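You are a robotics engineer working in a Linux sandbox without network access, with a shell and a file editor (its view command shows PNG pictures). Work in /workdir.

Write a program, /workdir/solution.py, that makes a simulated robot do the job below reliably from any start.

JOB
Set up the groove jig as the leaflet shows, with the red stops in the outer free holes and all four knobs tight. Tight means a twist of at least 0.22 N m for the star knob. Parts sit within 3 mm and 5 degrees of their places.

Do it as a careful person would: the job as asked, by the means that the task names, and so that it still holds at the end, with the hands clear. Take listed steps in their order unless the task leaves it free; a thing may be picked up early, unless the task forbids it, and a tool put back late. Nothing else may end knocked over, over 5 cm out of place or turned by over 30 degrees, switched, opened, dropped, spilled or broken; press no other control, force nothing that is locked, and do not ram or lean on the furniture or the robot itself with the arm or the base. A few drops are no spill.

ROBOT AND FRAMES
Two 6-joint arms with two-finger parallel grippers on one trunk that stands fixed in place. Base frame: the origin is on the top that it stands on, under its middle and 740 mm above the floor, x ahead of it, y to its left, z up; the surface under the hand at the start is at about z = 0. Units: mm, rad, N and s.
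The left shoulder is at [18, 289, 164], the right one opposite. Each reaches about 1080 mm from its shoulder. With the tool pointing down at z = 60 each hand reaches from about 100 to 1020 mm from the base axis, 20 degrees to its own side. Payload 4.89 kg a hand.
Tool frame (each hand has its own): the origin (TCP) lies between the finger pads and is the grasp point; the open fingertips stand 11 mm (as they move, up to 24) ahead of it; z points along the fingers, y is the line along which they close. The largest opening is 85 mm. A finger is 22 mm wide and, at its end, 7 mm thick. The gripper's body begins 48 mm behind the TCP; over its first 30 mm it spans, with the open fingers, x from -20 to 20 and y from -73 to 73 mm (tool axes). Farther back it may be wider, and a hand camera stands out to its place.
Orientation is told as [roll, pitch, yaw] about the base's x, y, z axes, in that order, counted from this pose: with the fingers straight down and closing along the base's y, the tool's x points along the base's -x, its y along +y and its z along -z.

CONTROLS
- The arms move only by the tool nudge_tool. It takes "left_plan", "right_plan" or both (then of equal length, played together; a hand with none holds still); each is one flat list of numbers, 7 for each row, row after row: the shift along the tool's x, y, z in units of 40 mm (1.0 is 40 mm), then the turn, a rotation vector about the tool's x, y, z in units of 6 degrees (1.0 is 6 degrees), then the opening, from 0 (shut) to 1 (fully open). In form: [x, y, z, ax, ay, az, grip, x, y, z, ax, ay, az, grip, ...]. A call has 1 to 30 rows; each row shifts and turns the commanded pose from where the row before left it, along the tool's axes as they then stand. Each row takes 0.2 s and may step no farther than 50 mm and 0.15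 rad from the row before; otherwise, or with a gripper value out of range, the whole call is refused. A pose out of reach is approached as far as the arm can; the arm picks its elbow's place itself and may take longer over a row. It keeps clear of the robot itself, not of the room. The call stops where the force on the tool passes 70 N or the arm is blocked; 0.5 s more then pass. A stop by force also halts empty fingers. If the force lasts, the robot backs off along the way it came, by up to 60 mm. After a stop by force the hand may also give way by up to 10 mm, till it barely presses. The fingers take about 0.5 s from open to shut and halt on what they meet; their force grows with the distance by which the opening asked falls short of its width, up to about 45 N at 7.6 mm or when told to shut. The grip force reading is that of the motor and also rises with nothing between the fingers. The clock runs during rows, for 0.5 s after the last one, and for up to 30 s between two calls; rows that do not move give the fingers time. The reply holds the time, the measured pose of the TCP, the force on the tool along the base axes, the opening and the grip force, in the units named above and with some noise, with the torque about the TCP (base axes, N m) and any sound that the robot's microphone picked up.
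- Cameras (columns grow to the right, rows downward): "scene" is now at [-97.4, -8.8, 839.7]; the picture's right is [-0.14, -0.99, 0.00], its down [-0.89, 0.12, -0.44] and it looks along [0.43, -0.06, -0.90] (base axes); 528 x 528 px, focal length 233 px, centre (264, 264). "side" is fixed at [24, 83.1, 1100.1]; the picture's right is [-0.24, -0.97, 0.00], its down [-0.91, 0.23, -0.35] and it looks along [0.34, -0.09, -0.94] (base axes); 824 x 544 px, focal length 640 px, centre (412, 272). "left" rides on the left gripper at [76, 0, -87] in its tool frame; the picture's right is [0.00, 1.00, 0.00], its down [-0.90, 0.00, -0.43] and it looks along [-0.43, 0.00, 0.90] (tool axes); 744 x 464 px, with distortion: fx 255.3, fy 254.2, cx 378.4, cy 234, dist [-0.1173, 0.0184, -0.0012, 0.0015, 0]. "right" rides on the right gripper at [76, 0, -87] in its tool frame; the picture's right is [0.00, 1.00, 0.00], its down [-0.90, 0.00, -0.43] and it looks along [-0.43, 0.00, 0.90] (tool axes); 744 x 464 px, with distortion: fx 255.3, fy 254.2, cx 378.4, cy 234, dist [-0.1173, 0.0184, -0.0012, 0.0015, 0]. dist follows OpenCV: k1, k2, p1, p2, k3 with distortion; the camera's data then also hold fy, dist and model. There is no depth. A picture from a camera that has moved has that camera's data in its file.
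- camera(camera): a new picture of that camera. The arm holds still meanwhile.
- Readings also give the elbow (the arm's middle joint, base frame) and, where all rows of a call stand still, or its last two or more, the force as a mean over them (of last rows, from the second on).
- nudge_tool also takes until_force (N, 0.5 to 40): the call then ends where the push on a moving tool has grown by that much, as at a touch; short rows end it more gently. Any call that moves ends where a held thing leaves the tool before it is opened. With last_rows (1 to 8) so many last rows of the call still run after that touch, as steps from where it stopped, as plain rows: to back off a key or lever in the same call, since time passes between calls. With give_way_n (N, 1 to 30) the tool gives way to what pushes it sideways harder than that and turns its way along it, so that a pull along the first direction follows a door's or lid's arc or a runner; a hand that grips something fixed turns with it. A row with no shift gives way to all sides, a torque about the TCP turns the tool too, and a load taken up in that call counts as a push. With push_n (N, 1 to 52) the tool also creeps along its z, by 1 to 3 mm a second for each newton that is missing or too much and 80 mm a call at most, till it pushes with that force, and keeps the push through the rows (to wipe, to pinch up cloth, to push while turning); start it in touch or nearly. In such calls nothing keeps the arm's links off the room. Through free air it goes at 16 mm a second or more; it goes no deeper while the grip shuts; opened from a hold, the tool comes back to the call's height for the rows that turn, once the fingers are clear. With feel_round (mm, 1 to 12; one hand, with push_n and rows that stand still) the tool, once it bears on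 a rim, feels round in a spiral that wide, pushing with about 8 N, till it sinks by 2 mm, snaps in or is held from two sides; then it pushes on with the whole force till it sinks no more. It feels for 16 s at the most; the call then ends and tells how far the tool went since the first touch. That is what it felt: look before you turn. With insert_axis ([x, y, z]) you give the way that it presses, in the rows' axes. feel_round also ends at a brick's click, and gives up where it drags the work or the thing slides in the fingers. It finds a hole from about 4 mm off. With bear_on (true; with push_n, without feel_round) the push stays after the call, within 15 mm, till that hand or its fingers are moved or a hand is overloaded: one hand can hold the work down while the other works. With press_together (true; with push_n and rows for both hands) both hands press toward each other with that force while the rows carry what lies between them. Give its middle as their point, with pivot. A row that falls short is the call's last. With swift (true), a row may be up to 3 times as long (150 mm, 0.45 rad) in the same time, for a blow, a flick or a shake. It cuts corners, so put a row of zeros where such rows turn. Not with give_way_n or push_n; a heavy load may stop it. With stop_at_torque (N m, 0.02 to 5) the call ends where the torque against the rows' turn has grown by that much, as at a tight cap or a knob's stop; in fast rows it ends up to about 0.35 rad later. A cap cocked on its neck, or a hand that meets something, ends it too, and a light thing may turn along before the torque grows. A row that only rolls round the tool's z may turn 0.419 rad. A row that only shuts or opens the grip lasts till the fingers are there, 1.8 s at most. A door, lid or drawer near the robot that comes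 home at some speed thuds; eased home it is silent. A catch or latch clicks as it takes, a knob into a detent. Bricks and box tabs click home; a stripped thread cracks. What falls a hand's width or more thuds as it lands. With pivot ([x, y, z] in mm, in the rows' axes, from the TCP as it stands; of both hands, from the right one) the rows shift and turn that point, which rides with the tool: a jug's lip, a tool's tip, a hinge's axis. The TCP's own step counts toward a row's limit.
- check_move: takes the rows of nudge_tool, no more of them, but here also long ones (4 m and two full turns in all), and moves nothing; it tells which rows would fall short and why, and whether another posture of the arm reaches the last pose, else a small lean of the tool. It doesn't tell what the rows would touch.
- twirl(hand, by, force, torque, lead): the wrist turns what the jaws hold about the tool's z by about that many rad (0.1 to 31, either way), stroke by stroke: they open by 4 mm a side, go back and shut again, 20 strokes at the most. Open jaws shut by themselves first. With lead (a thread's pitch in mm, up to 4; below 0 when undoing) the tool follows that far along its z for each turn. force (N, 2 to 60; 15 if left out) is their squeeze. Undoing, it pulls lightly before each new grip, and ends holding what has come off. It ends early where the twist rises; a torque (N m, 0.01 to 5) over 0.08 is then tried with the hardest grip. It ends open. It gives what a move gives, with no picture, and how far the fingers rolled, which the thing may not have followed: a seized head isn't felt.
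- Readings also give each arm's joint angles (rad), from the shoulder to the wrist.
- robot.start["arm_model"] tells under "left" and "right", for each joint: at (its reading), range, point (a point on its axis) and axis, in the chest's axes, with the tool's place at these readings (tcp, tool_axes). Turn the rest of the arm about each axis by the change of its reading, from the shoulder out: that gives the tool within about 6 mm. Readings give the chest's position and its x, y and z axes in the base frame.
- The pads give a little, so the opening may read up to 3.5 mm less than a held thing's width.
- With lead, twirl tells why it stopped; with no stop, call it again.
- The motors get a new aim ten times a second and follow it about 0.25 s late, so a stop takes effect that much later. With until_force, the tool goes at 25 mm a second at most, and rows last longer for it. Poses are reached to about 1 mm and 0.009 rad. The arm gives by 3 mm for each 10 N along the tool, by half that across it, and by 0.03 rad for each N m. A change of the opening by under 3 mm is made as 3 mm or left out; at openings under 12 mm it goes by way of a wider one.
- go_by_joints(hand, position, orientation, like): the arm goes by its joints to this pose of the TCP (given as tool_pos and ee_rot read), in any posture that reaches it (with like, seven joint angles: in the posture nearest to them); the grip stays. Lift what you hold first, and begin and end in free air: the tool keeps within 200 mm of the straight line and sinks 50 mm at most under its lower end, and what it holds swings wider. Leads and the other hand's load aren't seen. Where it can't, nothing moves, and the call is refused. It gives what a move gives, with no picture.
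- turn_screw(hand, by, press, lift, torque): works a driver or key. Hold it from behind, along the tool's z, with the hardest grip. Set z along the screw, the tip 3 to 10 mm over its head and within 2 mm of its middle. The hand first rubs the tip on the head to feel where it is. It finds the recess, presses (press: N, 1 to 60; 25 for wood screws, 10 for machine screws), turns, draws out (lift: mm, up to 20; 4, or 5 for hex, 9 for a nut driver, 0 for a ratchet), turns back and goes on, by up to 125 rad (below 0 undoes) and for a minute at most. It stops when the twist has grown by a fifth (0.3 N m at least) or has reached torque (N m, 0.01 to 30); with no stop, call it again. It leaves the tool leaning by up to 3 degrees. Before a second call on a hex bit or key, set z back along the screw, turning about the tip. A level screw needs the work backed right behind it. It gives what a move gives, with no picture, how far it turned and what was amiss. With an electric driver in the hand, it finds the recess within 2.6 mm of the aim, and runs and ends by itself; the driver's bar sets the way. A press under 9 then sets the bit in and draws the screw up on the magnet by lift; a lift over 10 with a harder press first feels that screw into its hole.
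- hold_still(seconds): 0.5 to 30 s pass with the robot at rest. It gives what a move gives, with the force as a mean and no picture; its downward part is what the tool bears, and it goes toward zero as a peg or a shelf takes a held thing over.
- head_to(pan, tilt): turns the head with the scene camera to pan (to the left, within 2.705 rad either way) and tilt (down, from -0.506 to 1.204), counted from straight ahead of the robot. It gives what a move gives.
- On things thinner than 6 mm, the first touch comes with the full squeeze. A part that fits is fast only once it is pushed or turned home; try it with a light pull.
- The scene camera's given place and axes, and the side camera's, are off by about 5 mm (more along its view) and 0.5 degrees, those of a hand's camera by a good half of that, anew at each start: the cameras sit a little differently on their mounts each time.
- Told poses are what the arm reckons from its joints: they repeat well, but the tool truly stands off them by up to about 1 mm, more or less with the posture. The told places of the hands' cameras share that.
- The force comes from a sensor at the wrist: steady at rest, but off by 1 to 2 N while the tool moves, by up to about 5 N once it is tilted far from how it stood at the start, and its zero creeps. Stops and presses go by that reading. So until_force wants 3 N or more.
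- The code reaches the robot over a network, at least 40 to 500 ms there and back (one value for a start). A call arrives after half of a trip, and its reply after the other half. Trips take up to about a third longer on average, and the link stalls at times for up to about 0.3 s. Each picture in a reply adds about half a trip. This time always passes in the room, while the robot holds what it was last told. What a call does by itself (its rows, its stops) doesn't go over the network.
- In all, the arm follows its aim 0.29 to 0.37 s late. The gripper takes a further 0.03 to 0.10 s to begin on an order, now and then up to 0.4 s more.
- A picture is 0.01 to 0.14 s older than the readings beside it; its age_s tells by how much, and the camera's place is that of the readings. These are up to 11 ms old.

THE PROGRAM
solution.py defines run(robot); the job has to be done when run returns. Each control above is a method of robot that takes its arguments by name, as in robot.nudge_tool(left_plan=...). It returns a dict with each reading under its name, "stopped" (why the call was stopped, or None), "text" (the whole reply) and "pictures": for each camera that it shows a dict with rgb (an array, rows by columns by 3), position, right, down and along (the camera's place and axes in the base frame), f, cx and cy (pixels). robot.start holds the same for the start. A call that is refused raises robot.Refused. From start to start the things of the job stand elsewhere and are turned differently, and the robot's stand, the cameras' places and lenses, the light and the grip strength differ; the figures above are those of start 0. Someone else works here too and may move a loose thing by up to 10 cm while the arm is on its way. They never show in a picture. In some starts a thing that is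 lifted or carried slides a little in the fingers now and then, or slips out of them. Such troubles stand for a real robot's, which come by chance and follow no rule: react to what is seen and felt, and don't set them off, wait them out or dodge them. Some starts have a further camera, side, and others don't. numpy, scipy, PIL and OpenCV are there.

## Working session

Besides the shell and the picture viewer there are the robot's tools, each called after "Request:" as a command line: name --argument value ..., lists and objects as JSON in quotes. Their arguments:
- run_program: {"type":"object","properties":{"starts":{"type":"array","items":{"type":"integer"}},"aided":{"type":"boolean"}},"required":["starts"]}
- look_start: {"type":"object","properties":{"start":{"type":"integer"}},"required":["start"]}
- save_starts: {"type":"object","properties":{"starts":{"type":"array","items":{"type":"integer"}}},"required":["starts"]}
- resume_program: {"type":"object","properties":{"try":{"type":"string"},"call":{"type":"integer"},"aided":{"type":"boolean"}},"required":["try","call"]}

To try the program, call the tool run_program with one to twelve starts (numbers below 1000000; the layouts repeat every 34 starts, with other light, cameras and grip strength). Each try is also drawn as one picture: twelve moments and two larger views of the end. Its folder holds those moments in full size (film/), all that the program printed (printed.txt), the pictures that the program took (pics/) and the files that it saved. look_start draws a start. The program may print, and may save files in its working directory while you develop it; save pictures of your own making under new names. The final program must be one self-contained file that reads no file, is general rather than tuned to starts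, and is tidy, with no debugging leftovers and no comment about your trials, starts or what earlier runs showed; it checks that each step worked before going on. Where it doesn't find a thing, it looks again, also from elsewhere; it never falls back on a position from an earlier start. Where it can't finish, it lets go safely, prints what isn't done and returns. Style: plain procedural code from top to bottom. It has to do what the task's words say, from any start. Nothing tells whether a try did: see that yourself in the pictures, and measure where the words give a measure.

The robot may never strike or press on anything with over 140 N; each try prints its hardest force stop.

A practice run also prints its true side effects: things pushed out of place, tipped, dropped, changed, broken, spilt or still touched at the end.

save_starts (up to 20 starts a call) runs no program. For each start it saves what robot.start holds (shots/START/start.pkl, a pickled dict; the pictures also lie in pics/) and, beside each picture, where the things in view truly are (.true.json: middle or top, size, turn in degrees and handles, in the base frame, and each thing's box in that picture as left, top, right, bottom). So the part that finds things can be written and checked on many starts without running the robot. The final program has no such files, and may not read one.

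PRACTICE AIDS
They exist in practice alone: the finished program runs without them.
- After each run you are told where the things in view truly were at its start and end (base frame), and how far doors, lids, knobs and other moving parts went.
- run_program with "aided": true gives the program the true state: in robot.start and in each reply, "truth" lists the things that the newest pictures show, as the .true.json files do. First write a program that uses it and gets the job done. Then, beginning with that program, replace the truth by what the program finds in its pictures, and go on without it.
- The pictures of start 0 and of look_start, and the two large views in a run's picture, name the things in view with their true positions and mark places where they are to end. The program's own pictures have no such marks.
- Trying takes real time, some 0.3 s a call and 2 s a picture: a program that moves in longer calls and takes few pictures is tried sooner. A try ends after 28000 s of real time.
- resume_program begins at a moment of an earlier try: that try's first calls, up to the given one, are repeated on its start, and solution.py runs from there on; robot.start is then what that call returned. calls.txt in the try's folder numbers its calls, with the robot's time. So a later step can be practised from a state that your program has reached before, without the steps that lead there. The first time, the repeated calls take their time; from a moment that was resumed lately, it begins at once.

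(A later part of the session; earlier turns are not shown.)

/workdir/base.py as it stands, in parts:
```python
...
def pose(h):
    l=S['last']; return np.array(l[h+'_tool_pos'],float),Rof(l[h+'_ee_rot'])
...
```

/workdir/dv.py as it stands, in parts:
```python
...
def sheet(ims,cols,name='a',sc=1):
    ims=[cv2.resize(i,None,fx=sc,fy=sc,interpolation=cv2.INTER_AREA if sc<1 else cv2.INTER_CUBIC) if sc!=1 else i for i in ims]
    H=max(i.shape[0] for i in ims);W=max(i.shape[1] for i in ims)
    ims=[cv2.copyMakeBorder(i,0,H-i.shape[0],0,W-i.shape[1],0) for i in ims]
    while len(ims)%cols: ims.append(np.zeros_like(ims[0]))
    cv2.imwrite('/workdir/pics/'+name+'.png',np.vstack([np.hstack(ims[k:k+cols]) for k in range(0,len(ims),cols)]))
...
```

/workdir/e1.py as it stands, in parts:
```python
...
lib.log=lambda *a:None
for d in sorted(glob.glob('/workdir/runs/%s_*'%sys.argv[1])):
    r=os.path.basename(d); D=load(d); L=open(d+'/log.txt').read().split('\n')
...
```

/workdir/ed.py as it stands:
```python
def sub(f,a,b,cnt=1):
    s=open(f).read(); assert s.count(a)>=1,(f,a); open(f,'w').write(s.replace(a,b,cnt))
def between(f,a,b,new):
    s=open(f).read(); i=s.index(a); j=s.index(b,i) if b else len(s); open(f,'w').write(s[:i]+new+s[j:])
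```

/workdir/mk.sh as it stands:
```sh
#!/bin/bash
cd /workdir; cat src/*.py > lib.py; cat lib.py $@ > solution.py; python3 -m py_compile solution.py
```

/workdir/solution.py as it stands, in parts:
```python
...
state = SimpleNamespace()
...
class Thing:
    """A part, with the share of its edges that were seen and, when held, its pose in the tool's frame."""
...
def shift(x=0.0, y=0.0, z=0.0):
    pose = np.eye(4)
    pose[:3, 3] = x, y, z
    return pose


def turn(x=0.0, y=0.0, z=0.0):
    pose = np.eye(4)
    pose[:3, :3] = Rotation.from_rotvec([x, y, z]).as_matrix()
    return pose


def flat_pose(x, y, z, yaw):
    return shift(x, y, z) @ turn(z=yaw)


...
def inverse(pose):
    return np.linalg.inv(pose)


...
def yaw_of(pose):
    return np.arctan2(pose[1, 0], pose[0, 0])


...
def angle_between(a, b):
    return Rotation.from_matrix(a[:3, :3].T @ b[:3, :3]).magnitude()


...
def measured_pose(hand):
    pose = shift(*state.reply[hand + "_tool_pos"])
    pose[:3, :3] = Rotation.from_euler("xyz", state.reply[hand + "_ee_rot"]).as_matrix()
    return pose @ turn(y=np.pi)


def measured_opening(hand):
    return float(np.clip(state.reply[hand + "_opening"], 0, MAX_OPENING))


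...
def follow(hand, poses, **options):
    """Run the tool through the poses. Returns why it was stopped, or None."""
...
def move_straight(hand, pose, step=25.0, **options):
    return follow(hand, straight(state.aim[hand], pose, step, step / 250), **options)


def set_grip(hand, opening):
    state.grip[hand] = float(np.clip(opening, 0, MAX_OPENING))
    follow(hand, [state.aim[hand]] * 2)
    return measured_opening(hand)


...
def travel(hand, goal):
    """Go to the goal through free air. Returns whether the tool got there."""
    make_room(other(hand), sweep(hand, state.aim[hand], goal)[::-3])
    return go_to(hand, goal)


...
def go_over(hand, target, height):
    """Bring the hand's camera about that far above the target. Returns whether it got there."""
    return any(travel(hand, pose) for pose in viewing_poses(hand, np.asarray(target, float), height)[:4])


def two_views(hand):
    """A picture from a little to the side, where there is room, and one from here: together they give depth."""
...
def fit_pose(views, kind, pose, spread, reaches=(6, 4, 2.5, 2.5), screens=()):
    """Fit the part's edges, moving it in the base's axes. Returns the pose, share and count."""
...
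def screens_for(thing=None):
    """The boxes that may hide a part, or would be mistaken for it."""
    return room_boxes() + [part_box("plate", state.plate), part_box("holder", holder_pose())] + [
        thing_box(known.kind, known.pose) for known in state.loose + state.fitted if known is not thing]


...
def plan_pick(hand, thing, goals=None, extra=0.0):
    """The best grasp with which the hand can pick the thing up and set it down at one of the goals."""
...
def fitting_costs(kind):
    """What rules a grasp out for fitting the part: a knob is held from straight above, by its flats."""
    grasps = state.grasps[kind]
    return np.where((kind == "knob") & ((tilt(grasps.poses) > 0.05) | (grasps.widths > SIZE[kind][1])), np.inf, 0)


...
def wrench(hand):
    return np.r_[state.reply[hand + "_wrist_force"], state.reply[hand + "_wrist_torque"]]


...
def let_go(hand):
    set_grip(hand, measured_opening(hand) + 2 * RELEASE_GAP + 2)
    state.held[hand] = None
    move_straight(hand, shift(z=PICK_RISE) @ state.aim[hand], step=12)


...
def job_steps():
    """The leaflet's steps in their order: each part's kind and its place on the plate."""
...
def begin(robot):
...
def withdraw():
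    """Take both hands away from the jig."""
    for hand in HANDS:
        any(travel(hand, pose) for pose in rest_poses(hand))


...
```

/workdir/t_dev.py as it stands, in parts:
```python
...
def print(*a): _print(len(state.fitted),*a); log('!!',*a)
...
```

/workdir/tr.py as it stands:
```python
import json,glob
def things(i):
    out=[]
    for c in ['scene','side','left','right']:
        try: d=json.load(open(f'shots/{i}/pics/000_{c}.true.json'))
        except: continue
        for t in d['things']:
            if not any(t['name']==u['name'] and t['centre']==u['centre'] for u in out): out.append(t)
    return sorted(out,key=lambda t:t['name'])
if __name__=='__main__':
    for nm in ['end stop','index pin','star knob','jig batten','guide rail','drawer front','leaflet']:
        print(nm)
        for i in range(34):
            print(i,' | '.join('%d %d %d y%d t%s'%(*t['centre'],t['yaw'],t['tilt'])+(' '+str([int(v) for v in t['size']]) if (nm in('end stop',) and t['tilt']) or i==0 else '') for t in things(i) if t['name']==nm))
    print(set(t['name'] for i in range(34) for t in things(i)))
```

```bash
cd /workdir; ls runs/032_start408 runs/032_start408/film | head -40; cat > ends.py <<'E'
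import sys,glob,cv2,numpy as np
from dv import sheet
ims=[]
for d in sorted(glob.glob('runs/%s_*'%sys.argv[1])):
    im=cv2.imread(d+'/film.png')[400:600,1020:1220]
    fs=sorted(glob.glob(d+'/film/*')); f=[x for x in fs if 'end' not in x][-1]; im=cv2.imread(f); h,w=im.shape[:2]
    im=cv2.resize(im[int(h*.2):int(h*.7),int(w*.2):int(w*.85)],(390,300),interpolation=cv2.INTER_CUBIC); cv2.putText(im,d[-3:]+' '+f.split('/')[-1],(5,20),0,.6,(0,255,255),2); ims.append(im)
sheet(ims,4)
E
python3 ends.py 032 && echo ok
```

```text
runs/032_start408:
calls.txt
film
film.png
pics
printed.txt
solution.py

runs/032_start408/film:
00_0s.png
01_39s.png
02_78s.png
03_149s.png
04_208s.png
05_287s.png
06_444s.png
07_614s.png
08_908s.png
09_1125s.png
10_1318s.png
11_1579s.png
ok
```

View /workdir/pics/a.png

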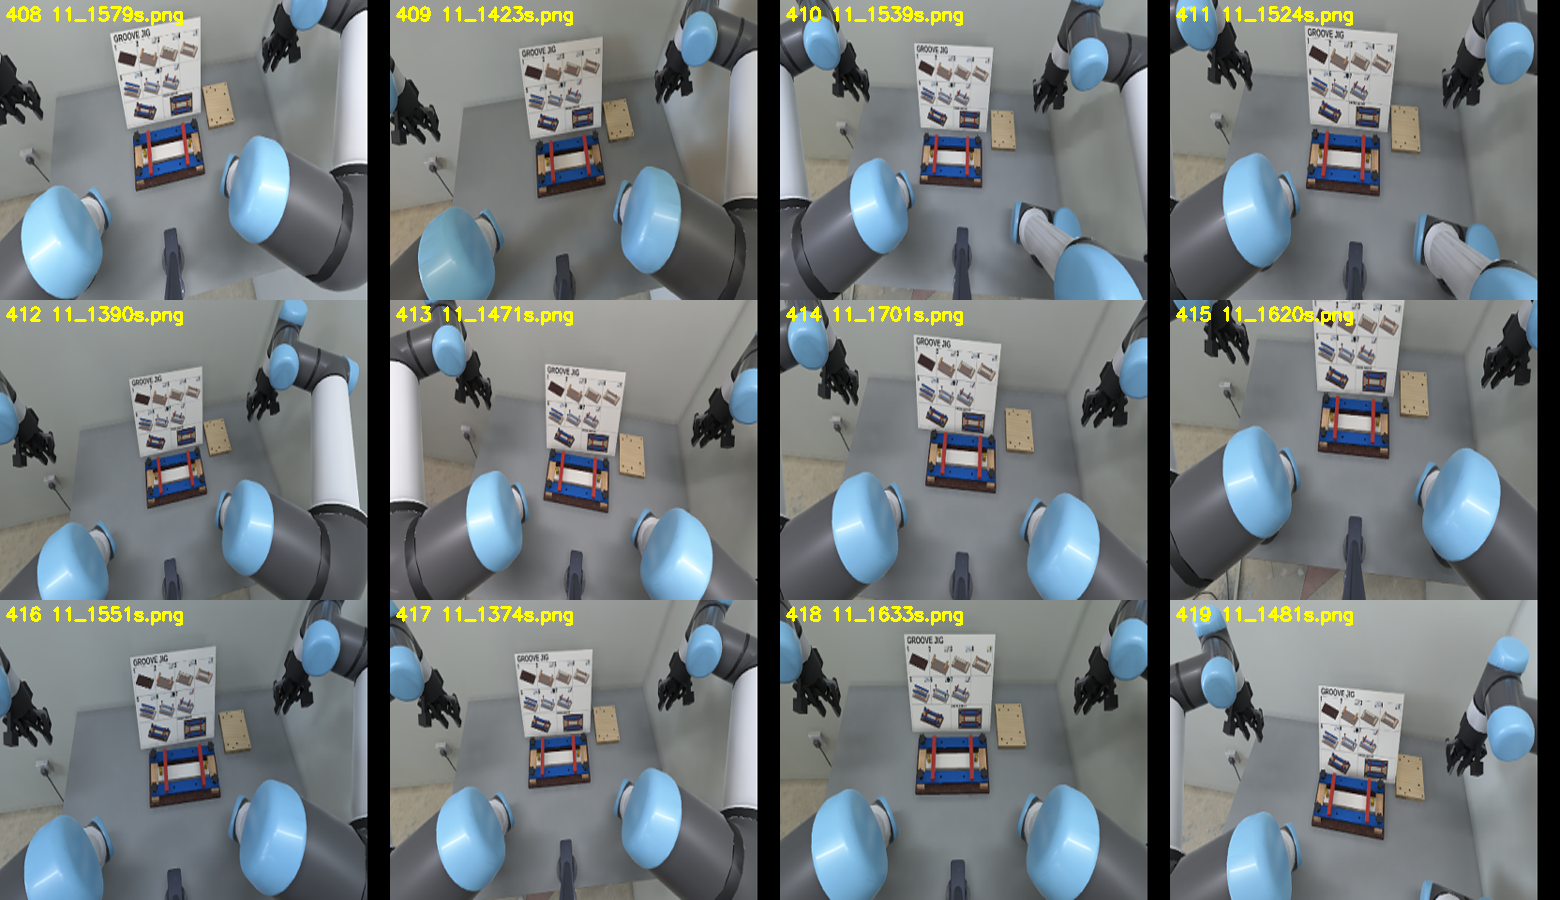

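```bash
cd /workdir && cmp solution.py old/final_v1.py && cat > t_tq.py <<'E'

def log(*a): pass
def run(robot):
    begin(robot); state.reply=robot.hold_still(seconds=0.5)
    state.plate=shift(396,24); state.leaflet=flat_pose(611,69,0,np.radians(-1))
    state.fitted=[Thing(k,state.plate@p) for k,p in job_steps()]
    for t in [t for t in state.fitted if t.kind=='knob']:
        h='left' if t.pose[1,3]>24 else 'right'
        go_over(h,t.pose[:3,3],170); V=two_views(h); state.fitted.remove(t)
        p=max((fit_pose(V,'knob',t.pose@turn(z=k*np.pi/12),(3,3,4,0,0,.2),screens=screens_for()) for k in range(4)),key=lambda f:f[1])[0]
        t.pose=flat_pose(*t.pose[:3,3],yaw_of(p)); pick=plan_pick(h,t,extra=fitting_costs('knob')); T=t.pose@pick.grasp
        set_grip(h,44); assert travel(h,shift(z=55)@T); move_straight(h,T,step=4,until_force=10); set_grip(h,0); out=[]
        for a in (0,.02,.04,.06,.08,.1,.13,.16):
            follow(h,[T@turn(z=a)]*3); out.append('%.3f rad: %.2f Nm'%(angle_between(T,measured_pose(h)),wrench(h)[5]))
            if abs(wrench(h)[5])>.36: break
        print(t.pose[:2,3],measured_opening(h),' | '.join(out)); let_go(h); state.fitted.append(t)
    withdraw()
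E
./mk.sh t_tq.py; tail -2 runs/032_start414/calls.txt
```

```text
650 1699.1 s check_move
651 1700.8 s nudge_tool
```

Request:
resume_program --try "032_start414" --call 651

```text
start 414: the program ran to its end; ended at 1812 s after 79 calls; force stops 0; side effects: none; picture: runs/033_start414/film.png
truly, at the start (base frame, mm): drawer front middle [396.0, 397.0, 9.0], turned -4.0 degrees; jig batten middle [181.0, -75.0, 10.0], turned -142.0 degrees; guide rail middle [368.0, 545.0, 5.0], turned 16.0 degrees; end stop middle [546.0, -236.0, 26.0], turned -90.0 degrees; index pin middle [240.0, -513.0, 29.0], turned -30.0 degrees; jig batten middle [390.0, -400.0, 10.0], turned 0.0 degrees; guide rail middle [263.0, 267.0, 5.0], turned 169.0 degrees; end stop middle [546.0, -286.0, 26.0], turned -90.0 degrees; index pin middle [281.0, -298.0, 29.0], turned -175.0 degrees; star knob middle [221.0, -287.0, 12.0], turned -80.0 degrees; star knob middle [321.0, -496.0, 12.0], turned -74.0 degrees; star knob middle [608.0, -408.0, 12.0], turned 86.0 degrees; star knob middle [223.0, -409.0, 12.0], turned 105.0 degrees; leaflet middle [611.0, 69.0, 133.0], turned -91.0 degrees
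truly, at the end (base frame, mm): drawer front middle [397.0, 23.0, 27.0], turned -90.0 degrees; jig batten middle [395.0, -127.0, 27.0], turned 90.0 degrees; guide rail middle [457.0, 23.0, 42.0], turned -90.0 degrees; end stop middle [395.0, 115.0, 50.0], turned -90.0 degrees; index pin middle [396.0, -93.0, 37.0], turned 34.0 degrees; jig batten middle [396.0, 174.0, 27.0], turned 90.0 degrees; guide rail middle [333.0, 24.0, 42.0], turned 90.0 degrees; end stop middle [395.0, -69.0, 50.0], turned 90.0 degrees; index pin middle [396.0, 141.0, 37.0], turned -127.0 degrees; star knob middle [334.0, -126.0, 59.0], turned -86.0 degrees; star knob middle [458.0, 174.0, 59.0], turned -27.0 degrees; star knob middle [334.0, 174.0, 59.0], turned 109.0 degrees; star knob middle [458.0, -126.0, 59.0], turned 67.0 degrees
[458. 174.] 32.8 0.005 rad: 0.34 Nm | 0.010 rad: 0.07 Nm | 0.029 rad: 0.01 Nm | 0.050 rad: 0.32 Nm | 0.069 rad: 0.10 Nm | 0.087 rad: 0.01 Nm | 0.111 rad: 0.72 Nm
[334. 174.] 32.4 0.003 rad: 0.34 Nm | 0.005 rad: -0.12 Nm | 0.019 rad: 0.11 Nm | 0.037 rad: 0.28 Nm | 0.055 rad: 0.48 Nm
[ 458. -126.] 32.4 0.003 rad: 0.11 Nm | 0.013 rad: -0.08 Nm | 0.029 rad: 0.09 Nm | 0.048 rad: 0.69 Nm
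[ 334. -126.] 32.0 0.005 rad: -0.41 Nm
```

```bash
cd /workdir && cp old/final_v1.py solution.py; grep -h "^  torque" runs/025*/log.txt runs/029*/log.txt | sed 's/\[view [0-9]*\]//g' | cut -c1-150; grep -h "twirl" runs/025*/log.txt | head -8 | cut -c1-260
```

```text
  torque 32.3 0.006:0.15 0.012:0.17 0.028:0.18 0.043:0.18 0.065:0.32 0.081:0.24 0.113:0.16 0.142:0.86  
  torque 32.4 0.005:-0.13 0.015:-0.24 0.028:0.19 0.044:0.88  
  torque 32.9 0.009:-0.38 0.023:-0.27 0.039:0.17 0.049:0.17 0.070:0.81  
  torque 32.6 0.003:-0.01 0.012:0.50  
  torque 32.4 0.005:-0.22 0.012:0.28 0.024:0.66  
  torque 32.8 0.006:-0.39 0.014:0.10 0.030:0.36 0.045:0.21 0.068:0.81  
  torque 32.4 0.003:-0.31 0.007:0.05 0.019:0.57  
  torque 32.6 0.000:-0.39 0.014:0.68  
  torque 32.5 0.005:0.07 0.016:-0.02 0.035:0.06 0.053:0.51  
  torque 32.5 0.004:0.11 0.013:0.02 0.029:0.55  
  torque 32.5 0.007:-0.56  
  torque 32.3 0.000:0.26 0.009:0.11 0.026:0.35 0.044:0.21 0.066:0.39 0.087:0.75  
  torque 32.8 0.003:-0.56  
  torque 31.9 0.002:0.15 0.010:0.13 0.026:0.45  
  torque 32.4 0.006:0.14 0.016:0.15 0.029:0.60  
  torque 32.3 0.006:0.02 0.016:0.55  
  torque 32.9 0.005:0.18 0.015:-0.38 0.031:0.25 0.050:0.41 0.068:0.56  
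  torque 32.5 0.001:-0.13 0.012:0.54  
  twirl None 18.151 [458.   73.9  81.9]
  twirl None 15.708 [457.5  73.9  79.5]
  twirl the twist at the wrist rose to the torque asked for 3.997 [457.8  74.3  79.1] [view 63] [view 64]
  twirl None 17.977 [333.9  74.4  82.4]
  twirl None 15.708 [333.8  74.6  79.3]
  twirl the twist at the wrist rose to the torque asked for 3.997 [333.7  74.   78. ]
  twirl None 18.151 [ 456.9 -225.9   81.7]
  twirl None 15.708 [ 457.2 -226.2   79.3]
```

```bash
cd /workdir
cat > t_tq.py <<'E'

def log(*a): pass
def run(robot):
    begin(robot); state.reply=robot.hold_still(seconds=0.5)
    state.plate=shift(396,24); state.leaflet=flat_pose(611,69,0,np.radians(-1))
    state.fitted=[Thing(k,state.plate@p) for k,p in job_steps()]; F=open('tq.txt','w')
    def yaw(h,t):
        T=[x for x in robot.camera(camera=h)['truth'] if 'knob' in x['name'] and np.linalg.norm(np.array(x['centre'][:2])-t.pose[:2,3])<9]
        return T and T[0]['yaw']
    for t,sg in zip([t for t in state.fitted if t.kind=='knob'],(-1,1,-1,1)):
        h='left' if t.pose[1,3]>24 else 'right'
        go_over(h,t.pose[:3,3],170); V=two_views(h); state.fitted.remove(t)
        p=max((fit_pose(V,'knob',t.pose@turn(z=k*np.pi/12),(3,3,4,0,0,.2),screens=screens_for()) for k in range(4)),key=lambda f:f[1])[0]
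        t.pose=flat_pose(*t.pose[:3,3],yaw_of(p)); pick=plan_pick(h,t,extra=fitting_costs('knob')); T=t.pose@pick.grasp
        set_grip(h,44); assert travel(h,shift(z=55)@T); move_straight(h,T,step=4,until_force=10); out=['y%s'%yaw(h,t)]; set_grip(h,0); out.append('y%s'%yaw(h,t))
        for k in range(31):
            follow(h,[T@turn(z=sg*k*.008)]); out.append('%.0f:%.2f'%(1e3*yaw_of(inverse(T)@measured_pose(h)),wrench(h)[5]))
            if k%3==2: out.append('y%s'%yaw(h,t))
            if wrench(h)[5]>.9: break
        let_go(h); out.append('y%s'%yaw(h,t))
        print(t.pose[:2,3],sg,' '.join(out),file=F,flush=True); state.fitted.append(t)
    withdraw()
E
./mk.sh t_tq.py
```

```text
(no output)
```

Request:
resume_program --try "032_start414" --call 651 --aided true

```text
start 414: the program ran to its end; ended at 1906 s after 197 calls; force stops 0; side effects: none; picture: runs/034_start414/film.png
truly, at the start (base frame, mm): drawer front middle [396.0, 397.0, 9.0], turned -4.0 degrees; jig batten middle [181.0, -75.0, 10.0], turned -142.0 degrees; guide rail middle [368.0, 545.0, 5.0], turned 16.0 degrees; end stop middle [546.0, -236.0, 26.0], turned -90.0 degrees; index pin middle [240.0, -513.0, 29.0], turned -30.0 degrees; jig batten middle [390.0, -400.0, 10.0], turned 0.0 degrees; guide rail middle [263.0, 267.0, 5.0], turned 169.0 degrees; end stop middle [546.0, -286.0, 26.0], turned -90.0 degrees; index pin middle [281.0, -298.0, 29.0], turned -175.0 degrees; star knob middle [221.0, -287.0, 12.0], turned -80.0 degrees; star knob middle [321.0, -496.0, 12.0], turned -74.0 degrees; star knob middle [608.0, -408.0, 12.0], turned 86.0 degrees; star knob middle [223.0, -409.0, 12.0], turned 105.0 degrees; leaflet middle [611.0,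 69.0, 133.0], turned -91.0 degrees
truly, at the end (base frame, mm): drawer front middle [397.0, 23.0, 27.0], turned -90.0 degrees; jig batten middle [395.0, -127.0, 27.0], turned 90.0 degrees; guide rail middle [457.0, 23.0, 42.0], turned -90.0 degrees; end stop middle [395.0, 115.0, 50.0], turned -90.0 degrees; index pin middle [396.0, -93.0, 37.0], turned 34.0 degrees; jig batten middle [396.0, 174.0, 27.0], turned 90.0 degrees; guide rail middle [333.0, 24.0, 42.0], turned 90.0 degrees; end stop middle [395.0, -69.0, 50.0], turned 90.0 degrees; index pin middle [396.0, 141.0, 37.0], turned -127.0 degrees; star knob middle [334.0, -126.0, 59.0], turned -92.0 degrees; star knob middle [458.0, 174.0, 59.0], turned -9.0 degrees; star knob middle [334.0, 174.0, 59.0], turned 109.0 degrees; star knob middle [458.0, -126.0, 59.0], turned 82.0 degrees
```

```bash
cd /workdir && cp old/final_v1.py solution.py; cat runs/034*/tq.txt
```

```text
[458. 174.] -1 y-23.0 y-23.0 -0:0.34 -5:0.07 -12:-0.01 y-22.0 -22:-0.51 -29:-0.56 -36:-0.31 y-21.0 -47:0.00 -52:0.11 -59:-0.32 y-20.0 -66:-0.42 -80:-0.05 -86:0.18 y-18.0 -94:-0.29 -103:0.12 -110:0.15 y-17.0 -119:-0.38 -126:-0.33 -134:-0.29 y-16.0 -143:-0.34 -152:-0.34 -160:0.16 y-14.0 -169:0.06 -178:0.19 -186:-0.28 y-12.0 -197:-0.28 -199:-0.14 -207:0.03 y-11.0 -216:-0.20 -225:-0.18 -235:0.05 y-10.0 -246:0.09 y-9.0
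[334. 174.] 1 y110.0 y110.0 -1:-0.40 1:0.13 6:-0.25 y110.0 11:0.11 16:0.18 22:0.70 y110.0 28:0.07 37:0.51 44:0.58 y109.0 49:0.95 y109.0
[ 458. -126.] -1 y68.0 y68.0 -3:0.31 -3:0.12 -7:-0.23 y69.0 -14:0.06 -23:-0.07 -33:0.01 y70.0 -49:0.36 -52:-0.07 -58:-0.42 y71.0 -61:-0.45 -71:-0.29 -83:-0.43 y72.0 -92:0.15 -98:0.03 -103:-0.25 y73.0 -115:-0.04 -124:-0.27 -129:0.09 y75.0 -136:0.05 -148:-0.29 -154:-0.28 y76.0 -160:-0.23 -171:-0.03 -181:0.06 y78.0 -188:-0.28 -197:0.22 -204:-0.24 y79.0 -213:-0.26 -222:-0.13 -230:-0.14 y81.0 -241:0.09 y82.0
[ 334. -126.] 1 y-86.0 y-86.0 4:0.54 4:-0.56 7:0.53 y-86.0 12:0.57 21:0.20 32:-0.24 y-87.0 37:-0.10 46:0.30 52:0.73 y-88.0 60:0.06 66:-0.03 73:0.69 y-88.0 82:0.38 93:0.66 100:0.46 y-89.0 108:0.51 117:0.53 124:0.02 y-90.0 133:0.88 140:0.45 148:0.21 y-91.0 155:0.92 y-92.0
```

```bash
cd /workdir && cat > /tmp/p.py <<'E'
from ed import *
between('t_tq.py',"    for t,sg in zip(","    withdraw()",'''    for t,g in zip([t for t in state.fitted if t.kind=='knob'],(0,29,0,27)):
        h='left' if t.pose[1,3]>24 else 'right'
        go_over(h,t.pose[:3,3],170); V=two_views(h); state.fitted.remove(t)
        p=max((fit_pose(V,'knob',t.pose@turn(z=k*np.pi/12),(3,3,4,0,0,.2),screens=screens_for()) for k in range(4)),key=lambda f:f[1])[0]
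        t.pose=flat_pose(*t.pose[:3,3],yaw_of(p)); pick=plan_pick(h,t,extra=fitting_costs('knob')); T=shift(z=5)@t.pose@pick.grasp
        set_grip(h,44); assert travel(h,shift(z=55)@T); move_straight(h,T,step=4,until_force=10); out=['y%s'%yaw(h,t)]; set_grip(h,g); out.append('y%s f%s'%(yaw(h,t),state.reply[h+'_grip_force']))
        a=0
        for sg in [-1]*8+[1]*16:
            w=[]
            for k in range(12):
                a+=sg*.005; follow(h,[T@turn(z=a)]); w.append(wrench(h)[5])
                snd=[l for l in state.reply['text'].split('\\n') if 'sound' in l or 'heard' in l]
                if snd: out.append(str(snd))
            out.append('%.0f/y%s:%.2f~%.2f'%(np.degrees(a),yaw(h,t),np.mean(w),np.std(w)))
            if measured_opening(h)>35: break
        let_go(h); out.append('y%s'%yaw(h,t))
        print(t.pose[:2,3],g,' '.join(out),file=F,flush=True); state.fitted.append(t)
''')
E
python3 /tmp/p.py; ./mk.sh t_tq.py
```

```text
(no output)
```

Request:
resume_program --try "032_start414" --call 651 --aided true

```text
start 414: the program ran to its end; ended at 2821 s after 1035 calls; force stops 0; side effects: none; picture: runs/035_start414/film.png
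truly, at the start (base frame, mm): drawer front middle [396.0, 397.0, 9.0], turned -4.0 degrees; jig batten middle [181.0, -75.0, 10.0], turned -142.0 degrees; guide rail middle [368.0, 545.0, 5.0], turned 16.0 degrees; end stop middle [546.0, -236.0, 26.0], turned -90.0 degrees; index pin middle [240.0, -513.0, 29.0], turned -30.0 degrees; jig batten middle [390.0, -400.0, 10.0], turned 0.0 degrees; guide rail middle [263.0, 267.0, 5.0], turned 169.0 degrees; end stop middle [546.0, -286.0, 26.0], turned -90.0 degrees; index pin middle [281.0, -298.0, 29.0], turned -175.0 degrees; star knob middle [221.0, -287.0, 12.0], turned -80.0 degrees; star knob middle [321.0, -496.0, 12.0], turned -74.0 degrees; star knob middle [608.0, -408.0, 12.0], turned 86.0 degrees; star knob middle [223.0, -409.0, 12.0], turned 105.0 degrees; leaflet middle [611.0, 69.0, 133.0], turned -91.0 degrees
truly, at the end (base frame, mm): drawer front middle [397.0, 23.0, 27.0], turned -90.0 degrees; jig batten middle [395.0, -127.0, 27.0], turned 90.0 degrees; guide rail middle [457.0, 23.0, 42.0], turned -90.0 degrees; end stop middle [395.0, 115.0, 50.0], turned -90.0 degrees; index pin middle [396.0, -93.0, 37.0], turned 34.0 degrees; jig batten middle [396.0, 174.0, 27.0], turned 90.0 degrees; guide rail middle [333.0, 24.0, 42.0], turned 90.0 degrees; end stop middle [395.0, -69.0, 50.0], turned 90.0 degrees; index pin middle [396.0, 141.0, 37.0], turned -127.0 degrees; star knob middle [334.0, -126.0, 59.0], turned -99.0 degrees; star knob middle [458.0, 174.0, 59.0], turned -27.0 degrees; star knob middle [334.0, 174.0, 59.0], turned 110.0 degrees; star knob middle [458.0, -126.0, 59.0], turned 70.0 degrees
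```

```bash
cd /workdir && cp old/final_v1.py solution.py; cat runs/035*/tq.txt | sed 's/\.0:/:/g'
```

```text
[458. 174.] 0 y-23.0 y-23.0 f45.7 -3/y-20:-0.30~0.22 -7/y-16:-0.23~0.23 -10/y-13:0.05~0.21 -14/y-9:-0.08~0.19 -17/y-6:-0.07~0.13 -21/y-2:-0.10~0.07 -24/y2:-0.01~0.08 -28/y5:-0.00~0.06 -24/y0:-0.03~0.06 -21/y-2:-0.02~0.09 -17/y-5:0.03~0.09 -14/y-8:0.04~0.14 -10/y-12:0.09~0.13 -7/y-15:0.16~0.16 -3/y-18:0.17~0.23 0/y-21:0.03~0.22 3/y-24:0.15~0.25 7/y-28:0.34~0.30 10/y-28:0.48~0.14 14/y-28:0.42~0.13 17/y-28:0.44~0.14 21/y-28:0.31~0.11 24/y-28:0.29~0.18 28/y-28:0.14~0.15 y-28.0
[334. 174.] 29 y110.0 y110.0 f17.4 -3/y110:-0.17~0.18 -7/y110:-0.26~0.15 -10/y110:-0.34~0.14 -14/y110:-0.38~0.18 -17/y110:-0.32~0.17 y110.0
[ 458. -126.] 0 y69.0 y69.0 f45.3 -3/y72:-0.15~0.21 -7/y74:-0.20~0.17 -10/y79:-0.12~0.20 -14/y83:-0.00~0.19 -17/y87:-0.07~0.15 -21/y90:-0.00~0.09 -24/y93:-0.03~0.09 -28/y97:0.01~0.07 -24/y93:0.01~0.06 -21/y90:0.01~0.10 -17/y87:0.03~0.11 -14/y83:0.03~0.14 -10/y80:0.09~0.14 -7/y77:0.11~0.16 -3/y74:0.04~0.22 0/y71:0.22~0.21 3/y70:0.27~0.19 7/y70:0.32~0.13 10/y70:0.42~0.12 14/y70:0.41~0.11 17/y70:0.40~0.10 y70.0
[ 334. -126.] 27 y-85.0 y-85.0 f25.9 -3/y-83:-0.24~0.24 -7/y-80:-0.25~0.18 -10/y-77:-0.18~0.18 -14/y-72:-0.07~0.16 -17/y-69:-0.07~0.14 -21/y-65:-0.05~0.11 -24/y-61:-0.05~0.10 -28/y-58:-0.04~0.08 -24/y-61:0.04~0.07 -21/y-64:0.02~0.12 -17/y-67:0.03~0.14 -14/y-70:0.13~0.15 -10/y-74:0.10~0.23 -7/y-77:0.05~0.22 -3/y-79:0.19~0.27 0/y-81:0.27~0.16 3/y-83:0.33~0.10 7/y-84:0.42~0.17 10/y-86:0.34~0.18 14/y-88:0.45~0.17 17/y-91:0.42~0.19 21/y-93:0.64~0.23 24/y-96:0.54~0.22 28/y-99:0.62~0.19 y-99.0
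```

```bash
cd /workdir; python3 fin.py; cmp solution.py old/final_v1.py && echo same
```

```text
unused: ['run']
2239 lines
same
```

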